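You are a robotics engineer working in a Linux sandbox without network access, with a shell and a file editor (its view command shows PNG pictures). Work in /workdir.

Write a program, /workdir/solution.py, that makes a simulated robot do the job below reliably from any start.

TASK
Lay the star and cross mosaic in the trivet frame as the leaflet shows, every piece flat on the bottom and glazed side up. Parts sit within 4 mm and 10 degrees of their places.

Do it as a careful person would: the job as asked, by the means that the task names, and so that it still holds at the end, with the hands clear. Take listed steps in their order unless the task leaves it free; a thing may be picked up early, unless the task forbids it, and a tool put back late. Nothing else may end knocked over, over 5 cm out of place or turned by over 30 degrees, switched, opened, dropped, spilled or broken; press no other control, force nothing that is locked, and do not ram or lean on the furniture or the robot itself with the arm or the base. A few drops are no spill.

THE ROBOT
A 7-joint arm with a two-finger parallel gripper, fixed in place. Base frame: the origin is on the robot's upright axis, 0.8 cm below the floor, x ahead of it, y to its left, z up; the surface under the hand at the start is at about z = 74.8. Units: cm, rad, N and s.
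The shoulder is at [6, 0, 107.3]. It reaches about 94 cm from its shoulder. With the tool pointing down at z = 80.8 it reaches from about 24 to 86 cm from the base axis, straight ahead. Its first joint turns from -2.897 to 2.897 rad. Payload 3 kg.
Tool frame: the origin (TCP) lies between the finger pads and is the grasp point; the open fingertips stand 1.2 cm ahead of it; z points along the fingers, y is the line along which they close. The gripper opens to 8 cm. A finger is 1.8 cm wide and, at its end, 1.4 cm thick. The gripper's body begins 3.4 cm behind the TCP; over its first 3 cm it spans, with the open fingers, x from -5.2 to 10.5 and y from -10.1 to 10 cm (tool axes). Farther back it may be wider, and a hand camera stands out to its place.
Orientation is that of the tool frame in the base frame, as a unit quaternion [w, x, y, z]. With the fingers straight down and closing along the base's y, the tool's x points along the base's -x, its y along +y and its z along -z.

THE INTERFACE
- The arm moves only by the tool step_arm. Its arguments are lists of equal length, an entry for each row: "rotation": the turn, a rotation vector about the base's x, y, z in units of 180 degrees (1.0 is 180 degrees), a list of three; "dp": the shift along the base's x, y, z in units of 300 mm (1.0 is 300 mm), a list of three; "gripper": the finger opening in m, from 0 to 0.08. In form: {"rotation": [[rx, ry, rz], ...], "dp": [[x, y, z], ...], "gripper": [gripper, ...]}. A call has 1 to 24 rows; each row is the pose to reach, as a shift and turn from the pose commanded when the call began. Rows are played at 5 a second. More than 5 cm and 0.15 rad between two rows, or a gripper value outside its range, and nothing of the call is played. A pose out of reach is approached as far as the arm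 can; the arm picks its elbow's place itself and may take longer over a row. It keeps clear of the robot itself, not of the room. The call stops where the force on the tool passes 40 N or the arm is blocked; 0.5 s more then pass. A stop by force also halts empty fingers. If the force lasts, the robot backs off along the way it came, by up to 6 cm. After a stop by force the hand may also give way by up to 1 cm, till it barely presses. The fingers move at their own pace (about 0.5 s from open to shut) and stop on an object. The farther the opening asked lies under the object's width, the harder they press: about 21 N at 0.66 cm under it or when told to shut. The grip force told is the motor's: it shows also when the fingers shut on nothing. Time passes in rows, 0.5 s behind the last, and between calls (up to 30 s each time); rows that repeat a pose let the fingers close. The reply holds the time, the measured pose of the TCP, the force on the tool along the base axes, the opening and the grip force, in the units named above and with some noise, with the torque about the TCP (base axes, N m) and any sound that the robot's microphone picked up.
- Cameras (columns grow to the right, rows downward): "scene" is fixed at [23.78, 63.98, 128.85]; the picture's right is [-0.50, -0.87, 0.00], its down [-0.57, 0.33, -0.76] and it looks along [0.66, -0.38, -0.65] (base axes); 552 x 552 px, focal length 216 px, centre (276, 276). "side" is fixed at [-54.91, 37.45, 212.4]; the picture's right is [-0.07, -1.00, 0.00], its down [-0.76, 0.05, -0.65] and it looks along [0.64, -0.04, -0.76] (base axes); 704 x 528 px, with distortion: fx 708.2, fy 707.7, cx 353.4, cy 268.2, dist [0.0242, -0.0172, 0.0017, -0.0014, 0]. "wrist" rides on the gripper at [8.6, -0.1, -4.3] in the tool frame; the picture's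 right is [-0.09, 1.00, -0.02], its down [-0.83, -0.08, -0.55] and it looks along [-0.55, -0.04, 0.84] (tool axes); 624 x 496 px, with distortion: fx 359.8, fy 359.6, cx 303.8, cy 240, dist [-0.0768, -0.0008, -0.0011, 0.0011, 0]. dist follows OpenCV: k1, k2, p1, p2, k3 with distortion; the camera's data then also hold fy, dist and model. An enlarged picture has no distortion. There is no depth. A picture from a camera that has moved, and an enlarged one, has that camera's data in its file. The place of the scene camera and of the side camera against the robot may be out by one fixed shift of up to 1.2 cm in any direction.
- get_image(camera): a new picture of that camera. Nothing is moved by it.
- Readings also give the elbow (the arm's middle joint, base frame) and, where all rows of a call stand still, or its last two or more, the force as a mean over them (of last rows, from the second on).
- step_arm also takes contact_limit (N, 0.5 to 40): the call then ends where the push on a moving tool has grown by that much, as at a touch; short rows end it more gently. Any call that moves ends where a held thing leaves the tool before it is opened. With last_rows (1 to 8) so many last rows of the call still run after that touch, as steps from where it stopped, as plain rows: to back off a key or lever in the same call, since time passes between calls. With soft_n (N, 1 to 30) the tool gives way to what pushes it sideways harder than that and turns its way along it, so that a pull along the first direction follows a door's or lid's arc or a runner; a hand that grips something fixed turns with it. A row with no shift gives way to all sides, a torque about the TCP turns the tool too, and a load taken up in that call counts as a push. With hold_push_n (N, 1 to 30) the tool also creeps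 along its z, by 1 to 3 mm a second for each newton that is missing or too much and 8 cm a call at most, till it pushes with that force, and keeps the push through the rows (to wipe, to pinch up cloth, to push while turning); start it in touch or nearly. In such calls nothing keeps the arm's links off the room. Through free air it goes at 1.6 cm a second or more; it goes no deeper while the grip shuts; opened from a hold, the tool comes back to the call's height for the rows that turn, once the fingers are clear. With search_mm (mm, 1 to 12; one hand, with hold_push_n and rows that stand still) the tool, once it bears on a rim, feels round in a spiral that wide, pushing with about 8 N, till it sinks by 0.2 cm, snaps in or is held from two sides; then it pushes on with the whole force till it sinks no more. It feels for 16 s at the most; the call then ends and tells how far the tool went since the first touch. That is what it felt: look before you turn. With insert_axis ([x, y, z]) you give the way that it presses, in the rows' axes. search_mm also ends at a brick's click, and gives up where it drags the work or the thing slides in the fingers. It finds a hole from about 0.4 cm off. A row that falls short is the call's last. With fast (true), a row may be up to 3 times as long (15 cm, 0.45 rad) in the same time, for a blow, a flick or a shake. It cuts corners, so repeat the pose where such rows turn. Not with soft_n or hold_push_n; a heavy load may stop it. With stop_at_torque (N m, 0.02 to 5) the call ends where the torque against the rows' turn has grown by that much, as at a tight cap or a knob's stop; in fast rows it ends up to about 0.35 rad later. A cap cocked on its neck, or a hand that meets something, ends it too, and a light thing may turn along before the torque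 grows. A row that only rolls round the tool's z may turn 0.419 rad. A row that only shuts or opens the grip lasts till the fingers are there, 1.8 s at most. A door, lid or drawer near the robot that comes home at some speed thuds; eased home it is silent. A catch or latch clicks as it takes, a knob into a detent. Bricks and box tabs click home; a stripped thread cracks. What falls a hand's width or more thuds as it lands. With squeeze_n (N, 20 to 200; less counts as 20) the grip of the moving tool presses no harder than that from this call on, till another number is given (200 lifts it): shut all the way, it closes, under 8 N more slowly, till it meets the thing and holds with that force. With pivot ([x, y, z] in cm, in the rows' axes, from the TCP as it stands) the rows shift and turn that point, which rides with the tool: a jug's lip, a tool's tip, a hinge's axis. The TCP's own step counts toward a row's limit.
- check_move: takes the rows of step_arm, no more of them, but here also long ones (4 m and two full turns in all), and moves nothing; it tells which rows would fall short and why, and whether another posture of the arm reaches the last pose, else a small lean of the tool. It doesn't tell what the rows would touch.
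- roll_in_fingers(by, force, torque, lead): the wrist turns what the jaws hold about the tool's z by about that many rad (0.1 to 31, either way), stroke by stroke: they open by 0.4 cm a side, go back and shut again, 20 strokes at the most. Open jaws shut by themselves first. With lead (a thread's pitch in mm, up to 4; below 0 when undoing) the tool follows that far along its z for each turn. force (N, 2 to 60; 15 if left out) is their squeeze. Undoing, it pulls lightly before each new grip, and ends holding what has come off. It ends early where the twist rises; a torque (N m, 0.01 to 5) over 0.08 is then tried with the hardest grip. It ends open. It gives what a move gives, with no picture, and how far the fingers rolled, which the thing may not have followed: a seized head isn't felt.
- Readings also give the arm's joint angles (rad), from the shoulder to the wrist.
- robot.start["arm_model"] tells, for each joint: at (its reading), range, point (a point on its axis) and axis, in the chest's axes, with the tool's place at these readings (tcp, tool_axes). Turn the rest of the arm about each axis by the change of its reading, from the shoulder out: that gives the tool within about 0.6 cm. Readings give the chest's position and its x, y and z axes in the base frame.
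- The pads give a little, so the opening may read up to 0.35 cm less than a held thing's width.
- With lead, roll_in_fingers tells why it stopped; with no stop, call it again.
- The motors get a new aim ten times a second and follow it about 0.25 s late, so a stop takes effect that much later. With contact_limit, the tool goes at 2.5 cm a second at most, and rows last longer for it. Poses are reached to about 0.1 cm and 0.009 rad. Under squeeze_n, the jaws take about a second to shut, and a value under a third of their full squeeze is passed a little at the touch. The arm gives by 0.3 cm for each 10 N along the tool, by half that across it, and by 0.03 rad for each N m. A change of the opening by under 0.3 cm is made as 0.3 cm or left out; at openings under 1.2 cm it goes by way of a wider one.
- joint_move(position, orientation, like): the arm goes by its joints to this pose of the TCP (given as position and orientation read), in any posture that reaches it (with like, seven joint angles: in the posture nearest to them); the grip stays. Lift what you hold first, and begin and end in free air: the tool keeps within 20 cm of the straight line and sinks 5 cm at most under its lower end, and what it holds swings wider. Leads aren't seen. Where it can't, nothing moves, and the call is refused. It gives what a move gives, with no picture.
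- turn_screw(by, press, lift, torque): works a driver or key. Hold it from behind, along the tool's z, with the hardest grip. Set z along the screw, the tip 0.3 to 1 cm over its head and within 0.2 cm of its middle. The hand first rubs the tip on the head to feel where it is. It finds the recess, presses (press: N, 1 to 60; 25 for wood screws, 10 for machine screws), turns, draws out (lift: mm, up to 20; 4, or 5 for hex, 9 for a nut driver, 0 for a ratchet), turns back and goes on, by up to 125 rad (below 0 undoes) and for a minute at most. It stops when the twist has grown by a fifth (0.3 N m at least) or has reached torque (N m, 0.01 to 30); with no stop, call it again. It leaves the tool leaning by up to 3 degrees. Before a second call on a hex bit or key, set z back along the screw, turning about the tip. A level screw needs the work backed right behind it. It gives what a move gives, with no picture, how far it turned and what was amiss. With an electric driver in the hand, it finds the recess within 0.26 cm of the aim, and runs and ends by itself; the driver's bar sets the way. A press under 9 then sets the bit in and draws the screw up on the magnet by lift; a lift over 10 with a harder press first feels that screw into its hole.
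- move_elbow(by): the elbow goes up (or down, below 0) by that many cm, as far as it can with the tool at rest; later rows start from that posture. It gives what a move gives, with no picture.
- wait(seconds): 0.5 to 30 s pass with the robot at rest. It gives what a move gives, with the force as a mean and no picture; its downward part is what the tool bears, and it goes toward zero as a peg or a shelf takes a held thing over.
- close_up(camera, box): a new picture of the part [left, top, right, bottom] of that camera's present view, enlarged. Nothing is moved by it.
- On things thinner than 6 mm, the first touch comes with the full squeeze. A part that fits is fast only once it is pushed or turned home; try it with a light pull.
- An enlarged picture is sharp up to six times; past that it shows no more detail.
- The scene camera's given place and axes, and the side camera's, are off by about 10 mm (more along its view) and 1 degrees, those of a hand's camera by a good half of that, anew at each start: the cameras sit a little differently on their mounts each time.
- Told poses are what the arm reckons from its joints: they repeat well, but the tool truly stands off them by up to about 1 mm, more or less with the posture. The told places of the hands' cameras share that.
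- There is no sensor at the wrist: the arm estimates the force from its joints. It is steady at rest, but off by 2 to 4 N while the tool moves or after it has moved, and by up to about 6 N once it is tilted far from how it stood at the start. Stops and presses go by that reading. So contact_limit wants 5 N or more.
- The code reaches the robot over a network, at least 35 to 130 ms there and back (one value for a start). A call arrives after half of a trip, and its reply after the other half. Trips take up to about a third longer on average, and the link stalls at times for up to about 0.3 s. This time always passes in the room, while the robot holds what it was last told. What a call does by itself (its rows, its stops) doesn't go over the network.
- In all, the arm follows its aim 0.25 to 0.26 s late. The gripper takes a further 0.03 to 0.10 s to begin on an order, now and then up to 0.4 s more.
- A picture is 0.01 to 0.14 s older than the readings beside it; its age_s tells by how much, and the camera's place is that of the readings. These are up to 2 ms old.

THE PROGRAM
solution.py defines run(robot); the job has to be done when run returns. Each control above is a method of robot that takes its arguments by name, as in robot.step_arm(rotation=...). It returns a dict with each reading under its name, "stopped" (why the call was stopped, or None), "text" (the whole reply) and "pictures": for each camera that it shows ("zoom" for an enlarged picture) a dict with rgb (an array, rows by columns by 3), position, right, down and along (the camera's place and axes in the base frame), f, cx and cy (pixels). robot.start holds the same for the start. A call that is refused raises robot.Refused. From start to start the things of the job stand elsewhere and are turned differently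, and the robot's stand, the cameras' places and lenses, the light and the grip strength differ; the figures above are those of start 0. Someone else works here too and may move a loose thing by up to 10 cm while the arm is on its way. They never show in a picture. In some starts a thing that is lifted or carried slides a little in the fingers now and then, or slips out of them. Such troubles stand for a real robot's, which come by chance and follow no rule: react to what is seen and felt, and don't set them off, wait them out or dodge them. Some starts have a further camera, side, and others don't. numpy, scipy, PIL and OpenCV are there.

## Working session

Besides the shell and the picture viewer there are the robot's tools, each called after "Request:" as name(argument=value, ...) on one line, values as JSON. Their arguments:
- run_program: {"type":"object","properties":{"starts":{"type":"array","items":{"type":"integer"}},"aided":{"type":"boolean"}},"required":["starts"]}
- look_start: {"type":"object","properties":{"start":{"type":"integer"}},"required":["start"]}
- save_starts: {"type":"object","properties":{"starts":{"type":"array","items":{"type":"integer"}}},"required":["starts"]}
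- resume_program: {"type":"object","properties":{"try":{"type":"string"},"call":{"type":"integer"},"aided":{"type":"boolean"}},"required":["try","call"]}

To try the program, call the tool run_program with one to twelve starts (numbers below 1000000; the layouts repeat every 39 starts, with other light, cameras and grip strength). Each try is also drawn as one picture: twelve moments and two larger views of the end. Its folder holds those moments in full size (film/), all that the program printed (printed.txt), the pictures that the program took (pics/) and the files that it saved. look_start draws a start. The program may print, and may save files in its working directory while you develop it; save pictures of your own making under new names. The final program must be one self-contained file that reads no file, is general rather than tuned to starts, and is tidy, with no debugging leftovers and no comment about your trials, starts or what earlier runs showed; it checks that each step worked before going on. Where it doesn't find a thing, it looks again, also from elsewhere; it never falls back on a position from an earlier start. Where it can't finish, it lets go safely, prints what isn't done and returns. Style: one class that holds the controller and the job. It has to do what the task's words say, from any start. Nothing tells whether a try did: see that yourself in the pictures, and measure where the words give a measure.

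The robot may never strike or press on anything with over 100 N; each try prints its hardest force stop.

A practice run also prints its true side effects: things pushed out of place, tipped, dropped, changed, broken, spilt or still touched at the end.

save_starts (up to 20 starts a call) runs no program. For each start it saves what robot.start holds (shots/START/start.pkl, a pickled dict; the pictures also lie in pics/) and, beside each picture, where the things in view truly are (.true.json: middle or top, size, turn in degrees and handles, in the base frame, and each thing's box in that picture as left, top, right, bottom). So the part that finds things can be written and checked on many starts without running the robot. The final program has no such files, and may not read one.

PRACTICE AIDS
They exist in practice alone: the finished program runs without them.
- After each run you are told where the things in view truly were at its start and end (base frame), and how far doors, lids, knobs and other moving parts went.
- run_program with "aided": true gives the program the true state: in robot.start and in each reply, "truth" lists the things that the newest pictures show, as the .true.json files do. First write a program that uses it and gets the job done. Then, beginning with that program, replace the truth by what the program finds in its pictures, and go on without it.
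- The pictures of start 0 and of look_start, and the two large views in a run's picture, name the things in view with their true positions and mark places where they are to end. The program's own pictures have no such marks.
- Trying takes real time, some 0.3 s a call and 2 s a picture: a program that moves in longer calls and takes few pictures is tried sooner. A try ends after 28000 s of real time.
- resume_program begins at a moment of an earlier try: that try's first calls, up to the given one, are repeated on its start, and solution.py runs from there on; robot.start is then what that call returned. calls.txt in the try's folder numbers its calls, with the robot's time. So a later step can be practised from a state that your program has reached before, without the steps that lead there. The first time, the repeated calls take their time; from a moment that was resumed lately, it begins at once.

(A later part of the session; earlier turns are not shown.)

```bash
cd /workdir && ls dev dev/parts runs && cat dev/mk.sh && cat dev/parts/a_geometry.py dev/parts/b_vision.py
```

```text
dev:
a.png
b.png
base.py
calib.pkl
leaf.py
leaf_ref.png
lib.py
m.png
m2.png
m_scene_0.jpg
m_scene_12.jpg
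m_scene_24.jpg
m_scene_36.jpg
m_side_0.jpg
m_side_12.jpg
m_side_24.jpg
m_side_36.jpg
m_wrist_0.jpg
m_wrist_12.jpg
m_wrist_24.jpg
m_wrist_36.jpg
mk.sh
mont.py
parts
rows.pkl
sum.py
sum2.py
t1.py
t10.py
t11.py
t12.py
t13.py
t14.py
t2.py
t3.py
t4.py
t5.py
t6.py
t7.py
t8.py
t9.py

dev/parts:
a_geometry.py
b_vision.py
c_things.py
d_hand.py
e_job.py
z_debug.py

runs:
003_start0
004_start0
005_start0
006_start0
007_start1
007_start12
007_start20
007_start22
007_start28
007_start29
007_start3
007_start31
007_start36
007_start37
007_start5
007_start7
008_start0
009_start0
010_start0
#!/bin/bash
cd /workdir/dev
if [ "$1" = final ]; then cat parts/[a-y]_*.py > ../solution.py; else cat parts/[a-z]_*.py > ../solution.py; fi
python -m py_compile ../solution.py && wc -l ../solution.py
"""Lay the star and cross mosaic in the trivet frame as the leaflet shows.

Lengths are in cm and angles in rad. A pose is a 4 x 4 matrix in the base frame; that of a
thing also carries its size. A stance is a pose of the tool as [x, y, z, yaw, lean].
"""
import itertools
from types import SimpleNamespace

import cv2
import numpy as np
from scipy import fft, ndimage
from scipy.optimize import least_squares, minimize
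from scipy.spatial import cKDTree
from scipy.spatial.transform import Rotation

DEG = np.pi / 180

# ---------------------------------------------------------------------------- the kit
# Nominal measures. The kit's true size is one common factor, which is measured.
PITCH = 6.4
THICK = 1.2
FEET, FLOOR, RIM = 0.22, 0.8, 1.6
GLAZE_BEVEL = (0.05, 0.11)      # inset and height
FOOT_BEVEL = (0.1, 0.38)
WOOD_BEVEL = (0.04, 0.04)
TIP, NOTCH, NECK, ARM, JOINT = 3.059, 2.341, 2.222, 0.837, 0.1


def turned(points, angle):
    """Plane points turned about the origin."""
    c, s = np.cos(angle), np.sin(angle)
    return np.asarray(points, float) @ np.array([[c, s], [-s, c]])


OUTLINE = {
    'star': np.array([turned([NOTCH if k % 2 else TIP, 0], k * 22.5 * DEG) for k in range(16)]),
    'cross': np.vstack([turned([(TIP, 0), (NECK, ARM), (ARM, ARM), (ARM, NECK)], k * 90 * DEG)
                        for k in range(4)]),
    'edge': np.array([(JOINT - TIP, JOINT), (TIP - JOINT, JOINT), (NECK, ARM), (ARM, ARM),
                      (ARM, NECK), (0, TIP), (-ARM, NECK), (-ARM, ARM), (-NECK, ARM)]),
    'corner': np.array([(JOINT, JOINT), (TIP - JOINT, JOINT), (NECK, ARM), (ARM, ARM),
                        (ARM, NECK), (JOINT, TIP - JOINT)]),
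    'frame': np.array([(-7.7, -7.7), (-1.7, -7.7), (-1.7, -14.7), (1.7, -14.7), (1.7, -7.7),
                       (7.7, -7.7), (7.7, 7.7), (-7.7, 7.7)]),
}
WELL = 6.5 * np.array([(-1, -1), (-1, 1), (1, 1), (1, -1)])
SYMMETRY = {'star': 8, 'cross': 4, 'edge': 1, 'corner': 1, 'frame': 1}


# ---------------------------------------------------------------------------- geometry
def wrapped(angle, period=2 * np.pi):
    return (angle + period / 2) % period - period / 2


def level_pose(x, y, z, yaw, size=1.0):
    pose = np.diag([size, size, size, 1.0])
    pose[:2, :2] = size * turned(np.eye(2), yaw).T
    pose[:3, 3] = x, y, z
    return pose


def offset_pose(offset):
    """The pose for a shift and a rotation vector, six numbers in all."""
    pose = np.eye(4)
    pose[:3, :3] = Rotation.from_rotvec(offset[3:6]).as_matrix()
    pose[:3, 3] = offset[:3]
    return pose


def yaw_of(pose):
    return np.arctan2(pose[1, 0], pose[0, 0])


def carried(pose, points):
    """Points given in a pose's own axes, seen from outside."""
    return np.asarray(points, float) @ pose[:3, :3].T + pose[:3, 3]


def at_height(points, z):
    points = np.asarray(points, float)
    return np.concatenate([points, np.broadcast_to(z, points.shape[:-1])[..., None]], axis=-1)


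def along_outline(polygon, step, trim=0.0):
    """Points along a polygon, short of its corners by trim, and the normals to their right."""
    points, normals = [], []
    for a, b in zip(polygon, np.roll(polygon, -1, axis=0)):
        length = np.linalg.norm(b - a)
        way = (b - a) / length
        count = max(1, round((length - 2 * trim) / step))
        points.append(a + np.outer(trim + (np.arange(count) + 0.5) * (length - 2 * trim) / count, way))
        normals.append(np.tile([way[1], -way[0]], (count, 1)))
    return np.vstack(points), np.vstack(normals)


def depth_in(polygon, points):
    """How far each point lies inside a polygon; below zero outside."""
    contour = np.asarray(polygon, np.float32)[:, :2].copy()
    return np.array([cv2.pointPolygonTest(contour, (float(p[0]), float(p[1])), True) for p in points])


# ---------------------------------------------------------------------------- pictures
def camera_pose(picture):
    pose = np.eye(4)
    axes = np.column_stack([picture['right'], picture['down'], picture['along']])
    pose[:3, :3] = Rotation.from_matrix(axes).as_matrix()
    pose[:3, 3] = picture['position']
    return pose


def make_view(picture, correction):
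    """A picture with its camera. Its colours are logarithms: brightness, warmth, greenness."""
    r, g, b = np.moveaxis(np.log(picture['rgb'].astype(np.float32) + 12), 2, 0)
    dist = picture.get('dist')
    told = camera_pose(picture)
    return SimpleNamespace(
        colours=np.dstack([(r + g + b) / 3, r - b, 1.5 * (g - (r + b) / 2)]),
        hidden=np.zeros(r.shape, np.uint8), told=told, pose=told @ correction,
        focal=np.array([picture['f'], picture.get('fy', picture['f'])]),
        centre=np.array([picture['cx'], picture['cy']]) - 0.5,
        dist=np.zeros(5) if dist is None else np.asarray(dist, float))


def to_pixels(view, seen):
    """Pixels of points given in the camera's axes."""
    depth = np.maximum(seen[..., 2], 0.05)
    x, y = seen[..., 0] / depth, seen[..., 1] / depth
    k1, k2, p1, p2, k3 = view.dist
    r2 = np.minimum(x * x + y * y, 2.5)
    gain = 1 + r2 * (k1 + r2 * (k2 + r2 * k3)) + np.clip(2 * (p1 * y + p2 * x), -0.05, 0.05)
    return np.stack([x * gain + p2 * r2, y * gain + p1 * r2], axis=-1) * view.focal + view.centre


def project(view, points):
    return to_pixels(view, carried(np.linalg.inv(view.pose), points))


def sample(image, pixels):
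    grid = np.clip(pixels, -9, 9999).astype(np.float32).reshape(len(pixels), -1, 2)
    values = cv2.remap(image, grid, None, cv2.INTER_LINEAR, borderMode=cv2.BORDER_REPLICATE)
    return values.reshape(pixels.shape[:-1] + image.shape[2:])


def in_sight(hidden, pixels):
    rows, columns = hidden.shape
    inside = np.all((pixels > 3) & (pixels < [columns - 4, rows - 4]), axis=-1)
    return inside & (sample(hidden, pixels) == 0)


def paint_solid(mask, view, bottom, top, margin):
    """Mark in mask what a prism between two polygons covers."""
    low, high = (np.clip(project(view, ring), -5000, 5000).round().astype(np.int32)
                 for ring in (bottom, top))
    walls = np.stack([low, high, np.roll(high, 1, axis=0), np.roll(low, 1, axis=0)], axis=1)
    for face in [high, *walls]:
        cv2.fillPoly(mask, [face], 255)
        cv2.polylines(mask, [face], True, 255, 2 * margin + 1)


def plane_grid(centre, half, cell):
    ticks = np.arange(-half, half, cell)
    return np.dstack(np.meshgrid(ticks + centre[0], ticks + centre[1]))


def from_above(view, grid, z):
    """The colours of a level grid of points, and which of them the view shows."""
    pixels = project(view, at_height(grid, z))
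    return sample(cv2.GaussianBlur(view.colours, (0, 0), 0.6), pixels), in_sight(view.hidden, pixels)


def match_outline(view, kind, centre, half, z, sizes, cell, least):
    """Places where edges run like the kind's outline: (score, x, y, yaw, size), best first."""
    half = fft.next_fast_len(int(2 * half / cell)) * cell / 2 - 1e-6
    grid = plane_grid(centre, half, cell)
    colours, shown = from_above(view, grid, z)
    down, across = np.gradient(cv2.GaussianBlur(colours, (0, 0), 0.8), axis=(0, 1))
    field = ((across + 1j * down) ** 2).sum(axis=2)
    spectrum = fft.fft2((shown * field / (np.abs(field) + 0.035 ** 2)).astype(np.complex64))
    points, normals = along_outline(OUTLINE[kind], cell)
    if kind == 'frame':
        points, normals = map(np.vstack, zip((points, normals), along_outline(WELL, 2 * cell)))
    middle = points.mean(axis=0)
    period = 2 * np.pi / SYMMETRY[kind]
    turns = int(np.ceil(period * np.linalg.norm(points - middle, axis=1).mean() / (1.6 * cell)))
    trials = list(itertools.product(np.arange(turns) * period / turns, sizes))
    best = np.zeros(shown.shape, np.float32)
    winner = np.zeros(shown.shape, int)
    for index, (yaw, size) in enumerate(trials):
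        columns, rows = np.round(-turned(points - middle, yaw) * size / cell).astype(int).T
        stencil = np.zeros(shown.shape, np.complex64)
        np.add.at(stencil, (rows, columns), (turned(normals, yaw) @ [1, -1j]) ** 2 / len(points))
        score = fft.ifft2(spectrum * fft.fft2(stencil)).real
        winner[score > best] = index
        np.maximum(best, score, out=best)
    found = []
    for row, column in np.argwhere((best == ndimage.maximum_filter(best, 5)) & (best > least)):
        yaw, size = trials[winner[row, column]]
        found.append((best[row, column], *(grid[row, column] - size * turned(middle, yaw)), yaw, size))
    return sorted(found, reverse=True)


def sight_of(view, kind, covers=(), walls=True):
    """A thing of some kind in a view, partly covered by the pieces given as (kind, pose)."""
    hidden = view.hidden.copy()
    for cover, pose in covers:
        paint_solid(hidden, view, *(carried(pose, at_height(OUTLINE[cover], z)) for z in (0, THICK)), 3)
    return SimpleNamespace(view=view, kind=kind, hidden=hidden, walls=walls)


def visible_edges(kind, eye, walls):
    """The edges of a thing that show from eye, in its own axes; without walls, its top's alone.

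    Gives points, the directions of the edges there, and a point of the face behind each.
    """
    if kind == 'frame':
        points, normals = along_outline(OUTLINE[kind], 0.4, 0.3)
        foot, top, (top_inset, top_drop), (foot_inset, foot_rise) = FEET, RIM, WOOD_BEVEL, WOOD_BEVEL
    else:
        points, normals = along_outline(OUTLINE[kind], 0.14, 0.15)
        foot, top, (top_inset, top_drop), (foot_inset, foot_rise) = 0, THICK, GLAZE_BEVEL, FOOT_BEVEL
    slant = ((eye[:2] - points) * normals).sum(axis=1) / max(eye[2] - top, 0.5)
    upper = np.where((-slant * top_drop > top_inset)[:, None],
                     at_height(points - top_inset * normals, top), at_height(points, top - top_drop))
    lower = np.where((slant * foot_rise > foot_inset)[:, None],
                     at_height(points - foot_inset * normals, foot), at_height(points, foot + foot_rise))
    open_wall = (slant > 0.25) & walls
    for share in (0.5, 1.0):
        ray = points + (eye[:2] - points) * share * top / max(eye[2], top)
        open_wall &= depth_in(OUTLINE[kind], ray) < 0
    ways = at_height(turned(normals, np.pi / 2), 0)
    face = at_height(points - 0.25 * normals, top)
    if kind == 'frame':
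        inner, inward = along_outline(WELL, 0.4, 0.3)
        clear = open_wall | (slant < 0.01)
        wall = at_height(points, 0.4 * top)
        parts = [(upper[clear], ways[clear], face[clear]),
                 (at_height(inner, top - top_drop), at_height(turned(inward, np.pi / 2), 0),
                  at_height(inner - 0.25 * inward, top))]
    else:
        wall = at_height(points, 0.55 * top)
        parts = [(upper, ways, np.where(open_wall[:, None], wall, face))]
    parts.append((lower[open_wall], ways[open_wall], wall[open_wall]))
    return [np.vstack(column) for column in zip(*parts)]


def find_edges(sight, to_camera, reach):
    """Search the picture, within reach of a thing's visible edges, for where they truly run."""
    view, hidden = sight.view, sight.hidden
    points, ways, faces = visible_edges(sight.kind, np.linalg.inv(to_camera)[:3, 3], sight.walls)
    pixels, ahead, behind = (to_pixels(view, carried(to_camera, p))
                             for p in (points, points + 0.01 * ways, faces))
    ways = (ahead - pixels) / np.linalg.norm(ahead - pixels, axis=1, keepdims=True)
    normals = turned(ways, np.pi / 2)
    normals[((behind - pixels) * normals).sum(axis=1) > 0] *= -1
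    per_cm = view.focal[0] / np.maximum(carried(to_camera, points)[:, 2], 4)
    step = np.maximum(0.5, 0.012 * per_cm)
    span = np.maximum(reach * per_cm, 1.5) / step
    ticks = np.arange(-int(span.max()) - 6, int(span.max()) + 7)
    spots = pixels[:, None, None] + step[:, None, None, None] * (
        ticks[:, None, None] * normals[:, None, None] + np.arange(-4, 5, 2)[:, None] * ways[:, None, None])
    profiles = sample(view.colours, spots).mean(axis=2)
    slope = np.linalg.norm(ndimage.gaussian_filter1d(profiles, 1.2, axis=1, order=1), axis=2)
    before, after = np.roll(slope, 1, axis=1), np.roll(slope, -1, axis=1)
    unlike = np.linalg.norm(np.roll(profiles, 5, axis=1) - sample(view.colours, behind)[:, None], axis=2)
    merit = (slope ** 2 / (slope ** 2 + 0.04 ** 2) / (1 + (unlike / 0.35) ** 2)
             * np.clip(1.15 - 0.5 * (ticks / span[:, None]) ** 2, 0, 1)
             * ((slope > before) & (slope >= after) & (np.abs(ticks) <= span[:, None])))
    peak = np.arange(len(points)), merit.argmax(axis=1)
    fine = 0.5 * (after - before)[peak] / np.maximum((2 * slope - before - after)[peak], 1e-6)
    shown = in_sight(hidden, pixels) & in_sight(hidden, behind)
    targets = pixels + ((ticks[peak[1]] + np.clip(fine, -1, 1)) * step)[:, None] * normals
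    weights = np.clip((slope[peak] - 0.008) / 0.02, 0, 1) * (merit[peak] > 0)
    return SimpleNamespace(points=points, normals=normals, targets=targets, per_cm=per_cm, shown=shown,
                           weights=weights * shown * in_sight(hidden, targets))


def fit_edges(sights, to_cameras, spread, reaches):
    """Fit some numbers, of about the given spread round zero, to the edges in pictures.

    to_cameras(numbers) gives the thing's pose in the camera of each sight. Gives the numbers,
    and for each sight the share of its edges that could be seen and of those that agree.
    """
    spread = np.asarray(spread, float)
    numbers = np.zeros(len(spread))

    def misses(values):
        return [((to_pixels(s.view, carried(pose, e.points)) - e.targets) * e.normals).sum(axis=1) / e.per_cm
                for s, pose, e in zip(sights, to_cameras(values * spread), edges)]

    for reach in reaches:
        edges = [find_edges(sight, pose, reach) for sight, pose in zip(sights, to_cameras(numbers * spread))]
        weights = np.concatenate([e.weights for e in edges])
        miss = np.concatenate(misses(numbers))
        slopes = np.column_stack([(np.concatenate(misses(numbers + d)) - miss) / 1e-3
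                                  for d in 1e-3 * np.eye(len(spread))])
        change = np.zeros(len(spread))
        for slack in reach * np.array([1, 0.6, 0.4, 0.3, 0.25, 0.2, 0.2]):
            trust = weights / (1 + ((miss + slopes @ change) / slack) ** 2) ** 2 / 0.08 ** 2
            change = -np.linalg.solve((slopes.T * trust) @ slopes + np.eye(len(spread)),
                                      (slopes.T * trust) @ miss + numbers)
        numbers = numbers + change
    seen = [e.shown.mean() for e in edges]
    agree = [(e.weights * (np.abs(m) < np.maximum(0.06, 1 / e.per_cm))).sum() / max(e.shown.sum(), 1)
             for e, m in zip(edges, misses(numbers))]
    return numbers * spread, np.array(seen), np.array(agree)
```

```bash
cd /workdir && cat dev/parts/c_things.py dev/parts/d_hand.py
```

```text
# ---------------------------------------------------------------------------- things in pictures
SLIDING = (0.5, 0.5, 0, 0, 0, 0.1)


def fit_pose(sights, pose, spread, reaches):
    """Fit a thing's pose, free by spread along and about its own axes. Gives pose, seen and agree."""
    to_cameras = [np.linalg.inv(sight.view.pose) @ pose for sight in sights]
    offset, seen, agree = fit_edges(sights, lambda d: [p @ offset_pose(d) for p in to_cameras], spread, reaches)
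    return pose @ offset_pose(offset), seen.mean(), agree.mean()


def glaze_of(view, kind, pose):
    """A piece's colour, how uneven that is, and how it differs from what lies round it."""
    points, normals = along_outline(OUTLINE[kind], 0.2, 0.3)
    inside, outside = (sample(view.colours, project(view, carried(pose, at_height(points + side * normals, THICK))))
                       for side in (-0.33, 0.33))
    colour = np.median(inside, axis=0)
    return (colour, np.percentile(np.linalg.norm(inside - colour, axis=1), 70),
            np.percentile(np.linalg.norm(outside - colour, axis=1), 20))


def name_by_glaze(kind, tint):
    """What a piece of this kind is, given its colour less the table's; None if it can't be one."""
    brightness, warmth, green = tint
    if kind == 'star':
        return 'yellow star' if warmth > 0.08 else 'blue star'
    fits = {'cross': warmth < -0.05 and green > 0.05,
            'edge': brightness > 0 and abs(warmth) < 0.3 and abs(green) < 0.18,
            'corner': green > 0.08 + 0.6 * abs(warmth + 0.08) - 0.02}[kind]
    return kind if fits else None


def find_pieces(view, kind, centre, half, z, size, table_colour):
    """The pieces of a kind that lie level at height z, within half of a centre."""
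    pieces = []
    for _, x, y, yaw, _ in match_outline(view, kind, centre, half, z + THICK * size, [size], 0.16, 0.45)[:150]:
        pose = level_pose(x, y, z, yaw, size)
        ground = table_colour(view, (x, y))
        if not name_by_glaze(kind, glaze_of(view, kind, pose)[0] - ground):
            continue
        pose, seen, agree = fit_pose([sight_of(view, kind)], pose, SLIDING, (0.3, 0.2, 0.15))
        colour, uneven, contrast = glaze_of(view, kind, pose)
        name = name_by_glaze(kind, colour - ground)
        if name and seen > 0.85 and agree > (0.7 if contrast > 2 * uneven + 0.08 else 0.88):
            pieces.append(SimpleNamespace(kind=kind, name=name, pose=pose, vivid=abs(colour[1] - ground[1] - 0.08)))
    return pieces


# The leaflet's sheet in its own measure: 90 wide, 64 high, from the top left.
SHEET = np.array([90, 64])
SHEET_LEAN = 30 * DEG
SHEET_STARS = {(-1, 1): (74.4, 43.6), (1, 1): (80.9, 43.6), (-1, -1): (74.4, 50.1), (1, -1): (80.9, 50.1)}
SHEET_STAR_STEPS = [(85.1, 9.2), (20.2, 37.4)]


def sheet_sketch():
    """How dark and how colourful the leaflet is, whatever the colours of its stars."""
    sketch = np.zeros((640, 900, 2), np.float32)
    trivet = np.array([(70, 140), (215, 163), (183, 290), (125, 280), (113, 333), (80, 327), (92, 275), (38, 265)])
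    for shift, tone in [((0, 0), (0.9, 0.7)), ((218, 0), (0.3, 0.3)), ((432, 0), (0.3, 0.3)),
                        ((648, 0), (0.5, 0.5)), ((0, 284), (0.5, 0.5)), ((432, 252), (1.0, 0.8))]:
        cv2.fillPoly(sketch, [trivet + shift], tone)
    for left, top, right, bottom, tone in [(30, 14, 755, 54, (0.5, 0)), (236, 415, 450, 627, (0.5, 0.6)),
                                           (700, 392, 853, 545, (1.0, 0.8)), (762, 545, 795, 614, (0.9, 0.7)),
                                           (674, 352, 875, 376, (0.4, 0))]:
        cv2.rectangle(sketch, (left, top), (right, bottom), tone, -1)
    for step in range(6):
        left, top = 22 + 216 * (step % 4), 68 + 282 * (step // 4)
        cv2.rectangle(sketch, (left, top), (left + 26, top + 48), (0.9, 0), -1)
        cv2.circle(sketch, (left + 181, top + 24), 22, (0.2, 0.1) if step == 2 else (0.8, 0.8), -1)
    return cv2.resize(sketch, tuple(SHEET), interpolation=cv2.INTER_AREA)


def on_sheet(stand, z, spots):
    """Base points of spots on the leaflet. Its stand is the middle of its foot, yaw and width."""
    x, y, yaw, width = stand
    across, up = np.moveaxis((np.asarray(spots) - SHEET * [0.5, 1]) * [1, -1] * width / SHEET[0], -1, 0)
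    return carried(level_pose(x, y, z, yaw), np.stack([across, up * np.sin(SHEET_LEAN), up * np.cos(SHEET_LEAN)], -1))


def find_leaflet(view, z):
    """The stand at which a leaflet on the table at height z fits a view best, and how well."""
    colourful = np.linalg.norm(view.colours[..., 1:] - np.median(view.colours[..., 1:], axis=(0, 1)), axis=2)
    tones = np.dstack([-view.colours[..., 0], colourful]).astype(np.float32)
    sketch = sheet_sketch()
    spots = np.dstack(np.meshgrid(np.arange(SHEET[0]), np.arange(SHEET[1]))) + 0.5

    def matcher(every):
        picture = cv2.GaussianBlur(tones, (0, 0), every * view.focal[0] / 280)
        wanted = cv2.GaussianBlur(sketch, (0, 0), 0.4 * every)[2:-1:every, 2:-1:every]
        wanted = wanted - wanted.mean(axis=(0, 1))

        def mismatch(stand):
            got = sample(picture, project(view, on_sheet(stand, z, spots[2:-1:every, 2:-1:every])))
            got -= got.mean(axis=(0, 1))
            return -float((got * wanted).sum() / np.sqrt(((got ** 2 + 0.003).sum()) * (wanted ** 2).sum()))
        return mismatch

    def polished(mismatch, stand):
        simplex = stand + np.vstack([np.zeros(4), np.diag([1.5, 1.5, 0.08, 2])])
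        return minimize(mismatch, stand, method='Nelder-Mead',
                        options={'initial_simplex': simplex, 'xatol': 0.02, 'fatol': 1e-4})

    heading = np.arctan2(view.pose[1, 2], view.pose[0, 2])
    stands = [np.array([*(view.pose[:2, 3] + turned([ahead, aside], heading)), heading + (turn - 90) * DEG, 43])
              for ahead in range(18, 70, 4) for aside in range(-30, 31, 3) for turn in (-36, -12, 12, 36)]
    rough = matcher(4)
    best = min((polished(rough, stand) for stand in sorted(stands, key=rough)[:8]), key=lambda r: r.fun)
    best = polished(matcher(1), best.x)
    return best.x, -best.fun


def read_stars(view, stand, z):
    """The star that the leaflet shows in each quarter of the frame, and the order of their steps."""
    def name_at(spot):
        patch = project(view, on_sheet(stand, z, plane_grid(spot, 1.3, 0.5)))
        warmth = np.median(sample(view.colours, patch)[..., 1]) - paper
        return 'yellow star' if warmth > 0.3 else 'blue star' if warmth < -0.3 else None

    title = project(view, on_sheet(stand, z, np.linspace((3, 3), (87, 3), 80)))
    paper = np.median(sample(view.colours, title)[:, 1])
    return {quarter: name_at(spot) for quarter, spot in SHEET_STARS.items()}, [name_at(s) for s in SHEET_STAR_STEPS]


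def map_table(views, grid, z, frame):
    """Which cells of a grid are bare table in some view, and which lie within the table's edges."""
    ring = carried(frame, at_height(along_outline(OUTLINE['frame'] * 1.35, 0.5)[0], 0))
    round_frame = [sample(view.colours, pixels)[in_sight(view.hidden, pixels)]
                   for view in views for pixels in [project(view, ring)]]
    colour = np.median(np.vstack(round_frame), axis=0)
    bare = np.zeros(grid.shape[:2], bool)
    shown = bare.copy()
    for view in views:
        colours, seen = from_above(view, grid, z)
        tint = cv2.medianBlur(colours, 3) - colour
        seen &= np.linalg.norm(grid - view.pose[:2, 3], axis=2) < 1.4 * (view.pose[2, 3] - z)
        rough = ndimage.morphological_gradient(tint[..., 0], 3) > 0.16
        bare |= ndimage.binary_opening(seen & ~rough & (tint[..., 0] > -0.6)
                                       & (np.linalg.norm(tint[..., 1:], axis=2) < 0.12), np.ones((3, 3)))
        shown |= seen
    labels, _ = ndimage.label(bare)
    near_frame = bare & (np.linalg.norm(grid - frame[:2, 3], axis=2) < 16)
    bare = labels == np.bincount(labels[near_frame], minlength=1).argmax()
    top = np.zeros(bare.shape, np.uint8)
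    cv2.fillConvexPoly(top, cv2.convexHull(cv2.findNonZero(bare.astype(np.uint8))), 1)
    return bare, shown & (top > 0)


# ---------------------------------------------------------------------------- the hand
SHOULDER = np.array([6.0, 0.0, 107.3])
FINGERTIP = 1.24
FINGER_HALF_WIDTH = 0.9
FINGER_THICK = 1.45
# The rail, the box at its back, the camera and the wrist, as boxes in the tool's axes.
HAND = np.array([[(-2.6, -10.4, -12.5), (2.6, 10.4, -3.4)], [(-5.3, -2.0, -9.0), (0.0, 2.0, -3.4)],
                 [(0.0, -2.8, -10.0), (11.6, 2.8, -3.2)], [(-7.5, -8.0, -30.0), (6.0, 8.0, -10.0)]])


def azimuth(point):
    return np.arctan2(point[1] - SHOULDER[1], point[0] - SHOULDER[0])


def round_shoulder(radius, angle):
    return SHOULDER[:2] + turned([radius, 0], angle)


def tool_pose(stance):
    """At yaw 0 the hand's camera is on the robot's side; a lean above 0 lowers it."""
    return level_pose(*stance[:4]) @ offset_pose([0, 0, 0, 0, np.pi - stance[4], 0])


def stance_of(pose):
    """The stance nearest to a tool pose, its yaw counted from the middle of the wrist's range."""
    yaw = np.arctan2(-pose[0, 1], pose[1, 1])
    middle = azimuth(pose[:3, 3]) + 45 * DEG
    lean = np.arctan2(pose[:2, 2] @ turned([1, 0], yaw), -pose[2, 2])
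    return np.array([*pose[:3, 3], middle + wrapped(yaw - middle), lean])


def raised(stance, by):
    return stance + [0, 0, by, 0, 0]


def read_pose(reading):
    pose = np.eye(4)
    pose[:3, :3] = Rotation.from_quat(np.roll(reading['orientation'], -1)).as_matrix()
    pose[:3, 3] = reading['position']
    return pose


def strain(stance):
    """A cost for coming near the end of the arm's reach or of the wrist's range; 100 beyond."""
    pointing = tool_pose(stance)[:3, 2]
    flange = stance[:3] - 20.7 * pointing - SHOULDER
    stretch = np.hypot(flange @ pointing, np.linalg.norm(np.cross(flange, pointing)) - 8.8)
    twist = abs(stance[3] - azimuth(stance) - 45 * DEG) / DEG
    beyond = stretch > 71.2 or twist > 156 or np.linalg.norm(stance[:2]) < 30
    return 100 * beyond + max(stretch - 69.5, 0) + max(twist - 140, 0) / 10


def room(boxes, stance, points):
    """The least distance from points to boxes that ride on the tool; below 0 inside."""
    seen = carried(np.linalg.inv(tool_pose(stance)), points)[:, None]
    beyond = np.maximum(boxes[:, 0] - seen, seen - boxes[:, 1])
    distances = np.linalg.norm(np.maximum(beyond, 0), axis=2) + np.minimum(beyond.max(axis=2), 0)
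    return distances.min(initial=99)


def crowding(distance, wanted, least):
    """A cost for having less room than wanted; 100 more under the least."""
    return 100 * (distance < least) + 8 * max((wanted - distance) / (wanted - least), 0) ** 2


def finger_boxes(narrow, wide):
    """The space that the fingers sweep between two openings."""
    inner, outer = narrow / 2, wide / 2 + FINGER_THICK
    return np.array([[(-FINGER_HALF_WIDTH, low, -3.4), (FINGER_HALF_WIDTH, high, FINGERTIP)]
                     for low, high in ((inner, outer), (-outer, -inner))])


def grips_of(kind, size):
    """The ways to hold a piece by the upper half of its walls: its pose in the tool, width, cost."""
    leg, clear = (JOINT + ARM) / 2, ARM + (FINGER_HALF_WIDTH + 0.22) / size
    places = {'corner': [(clear, leg, 0, 0), (leg, clear, 90, 0), (clear, leg, 180, 5), (leg, clear, 270, 5)],
              'edge': [(0, clear, 90, 0), (0, clear, 270, 3),
                       (0, (JOINT + TIP) / 2, 0, 0.5), (0, (JOINT + TIP) / 2, 180, 0.5)],
              'star': [(0, 0, 22.5 + 45 * k, 0) for k in range(8)],
              'cross': [(0, 0, 45 + 90 * k, 0) for k in range(4)]}[kind]
    outline = along_outline(OUTLINE[kind], 0.02)[0]
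    grips = []
    for (x, y, yaw, cost), lean in itertools.product(places, np.array([0, 10, -10, -20, -28, -35]) * DEG):
        along, across = size * turned(outline - (x, y), -yaw * DEG).T
        height = max(THICK * size - 0.55, 0.2 + FINGER_HALF_WIDTH * abs(np.sin(lean)))
        tool = tool_pose([x * size, y * size, height, yaw * DEG, lean]) @ level_pose(0, 0, -FINGERTIP, 0)
        grips.append(SimpleNamespace(held=np.linalg.inv(tool) @ level_pose(0, 0, 0, 0, size),
                                     width=np.ptp(across[np.abs(along) < FINGER_HALF_WIDTH]),
                                     cost=cost + 4 * abs(lean) + 25 * lean ** 2))
    return grips


def paint_fingers(view, tool, gap, length):
    """Mark in a view what the fingers hide, down to this length ahead of the TCP."""
    for side in (-1, 1):
        tip, root = (carried(tool, [(x * half, side * (gap / 2 + y * thick), z)
                                    for x, y in ((-1, 0), (1, 0), (1, 1), (-1, 1))])
                     for half, thick, z in ((FINGER_HALF_WIDTH, FINGER_THICK, length), (1.1, 3.0, -3.6)))
        paint_solid(view.hidden, view, tip, root, round(view.focal[0] / 100))
```

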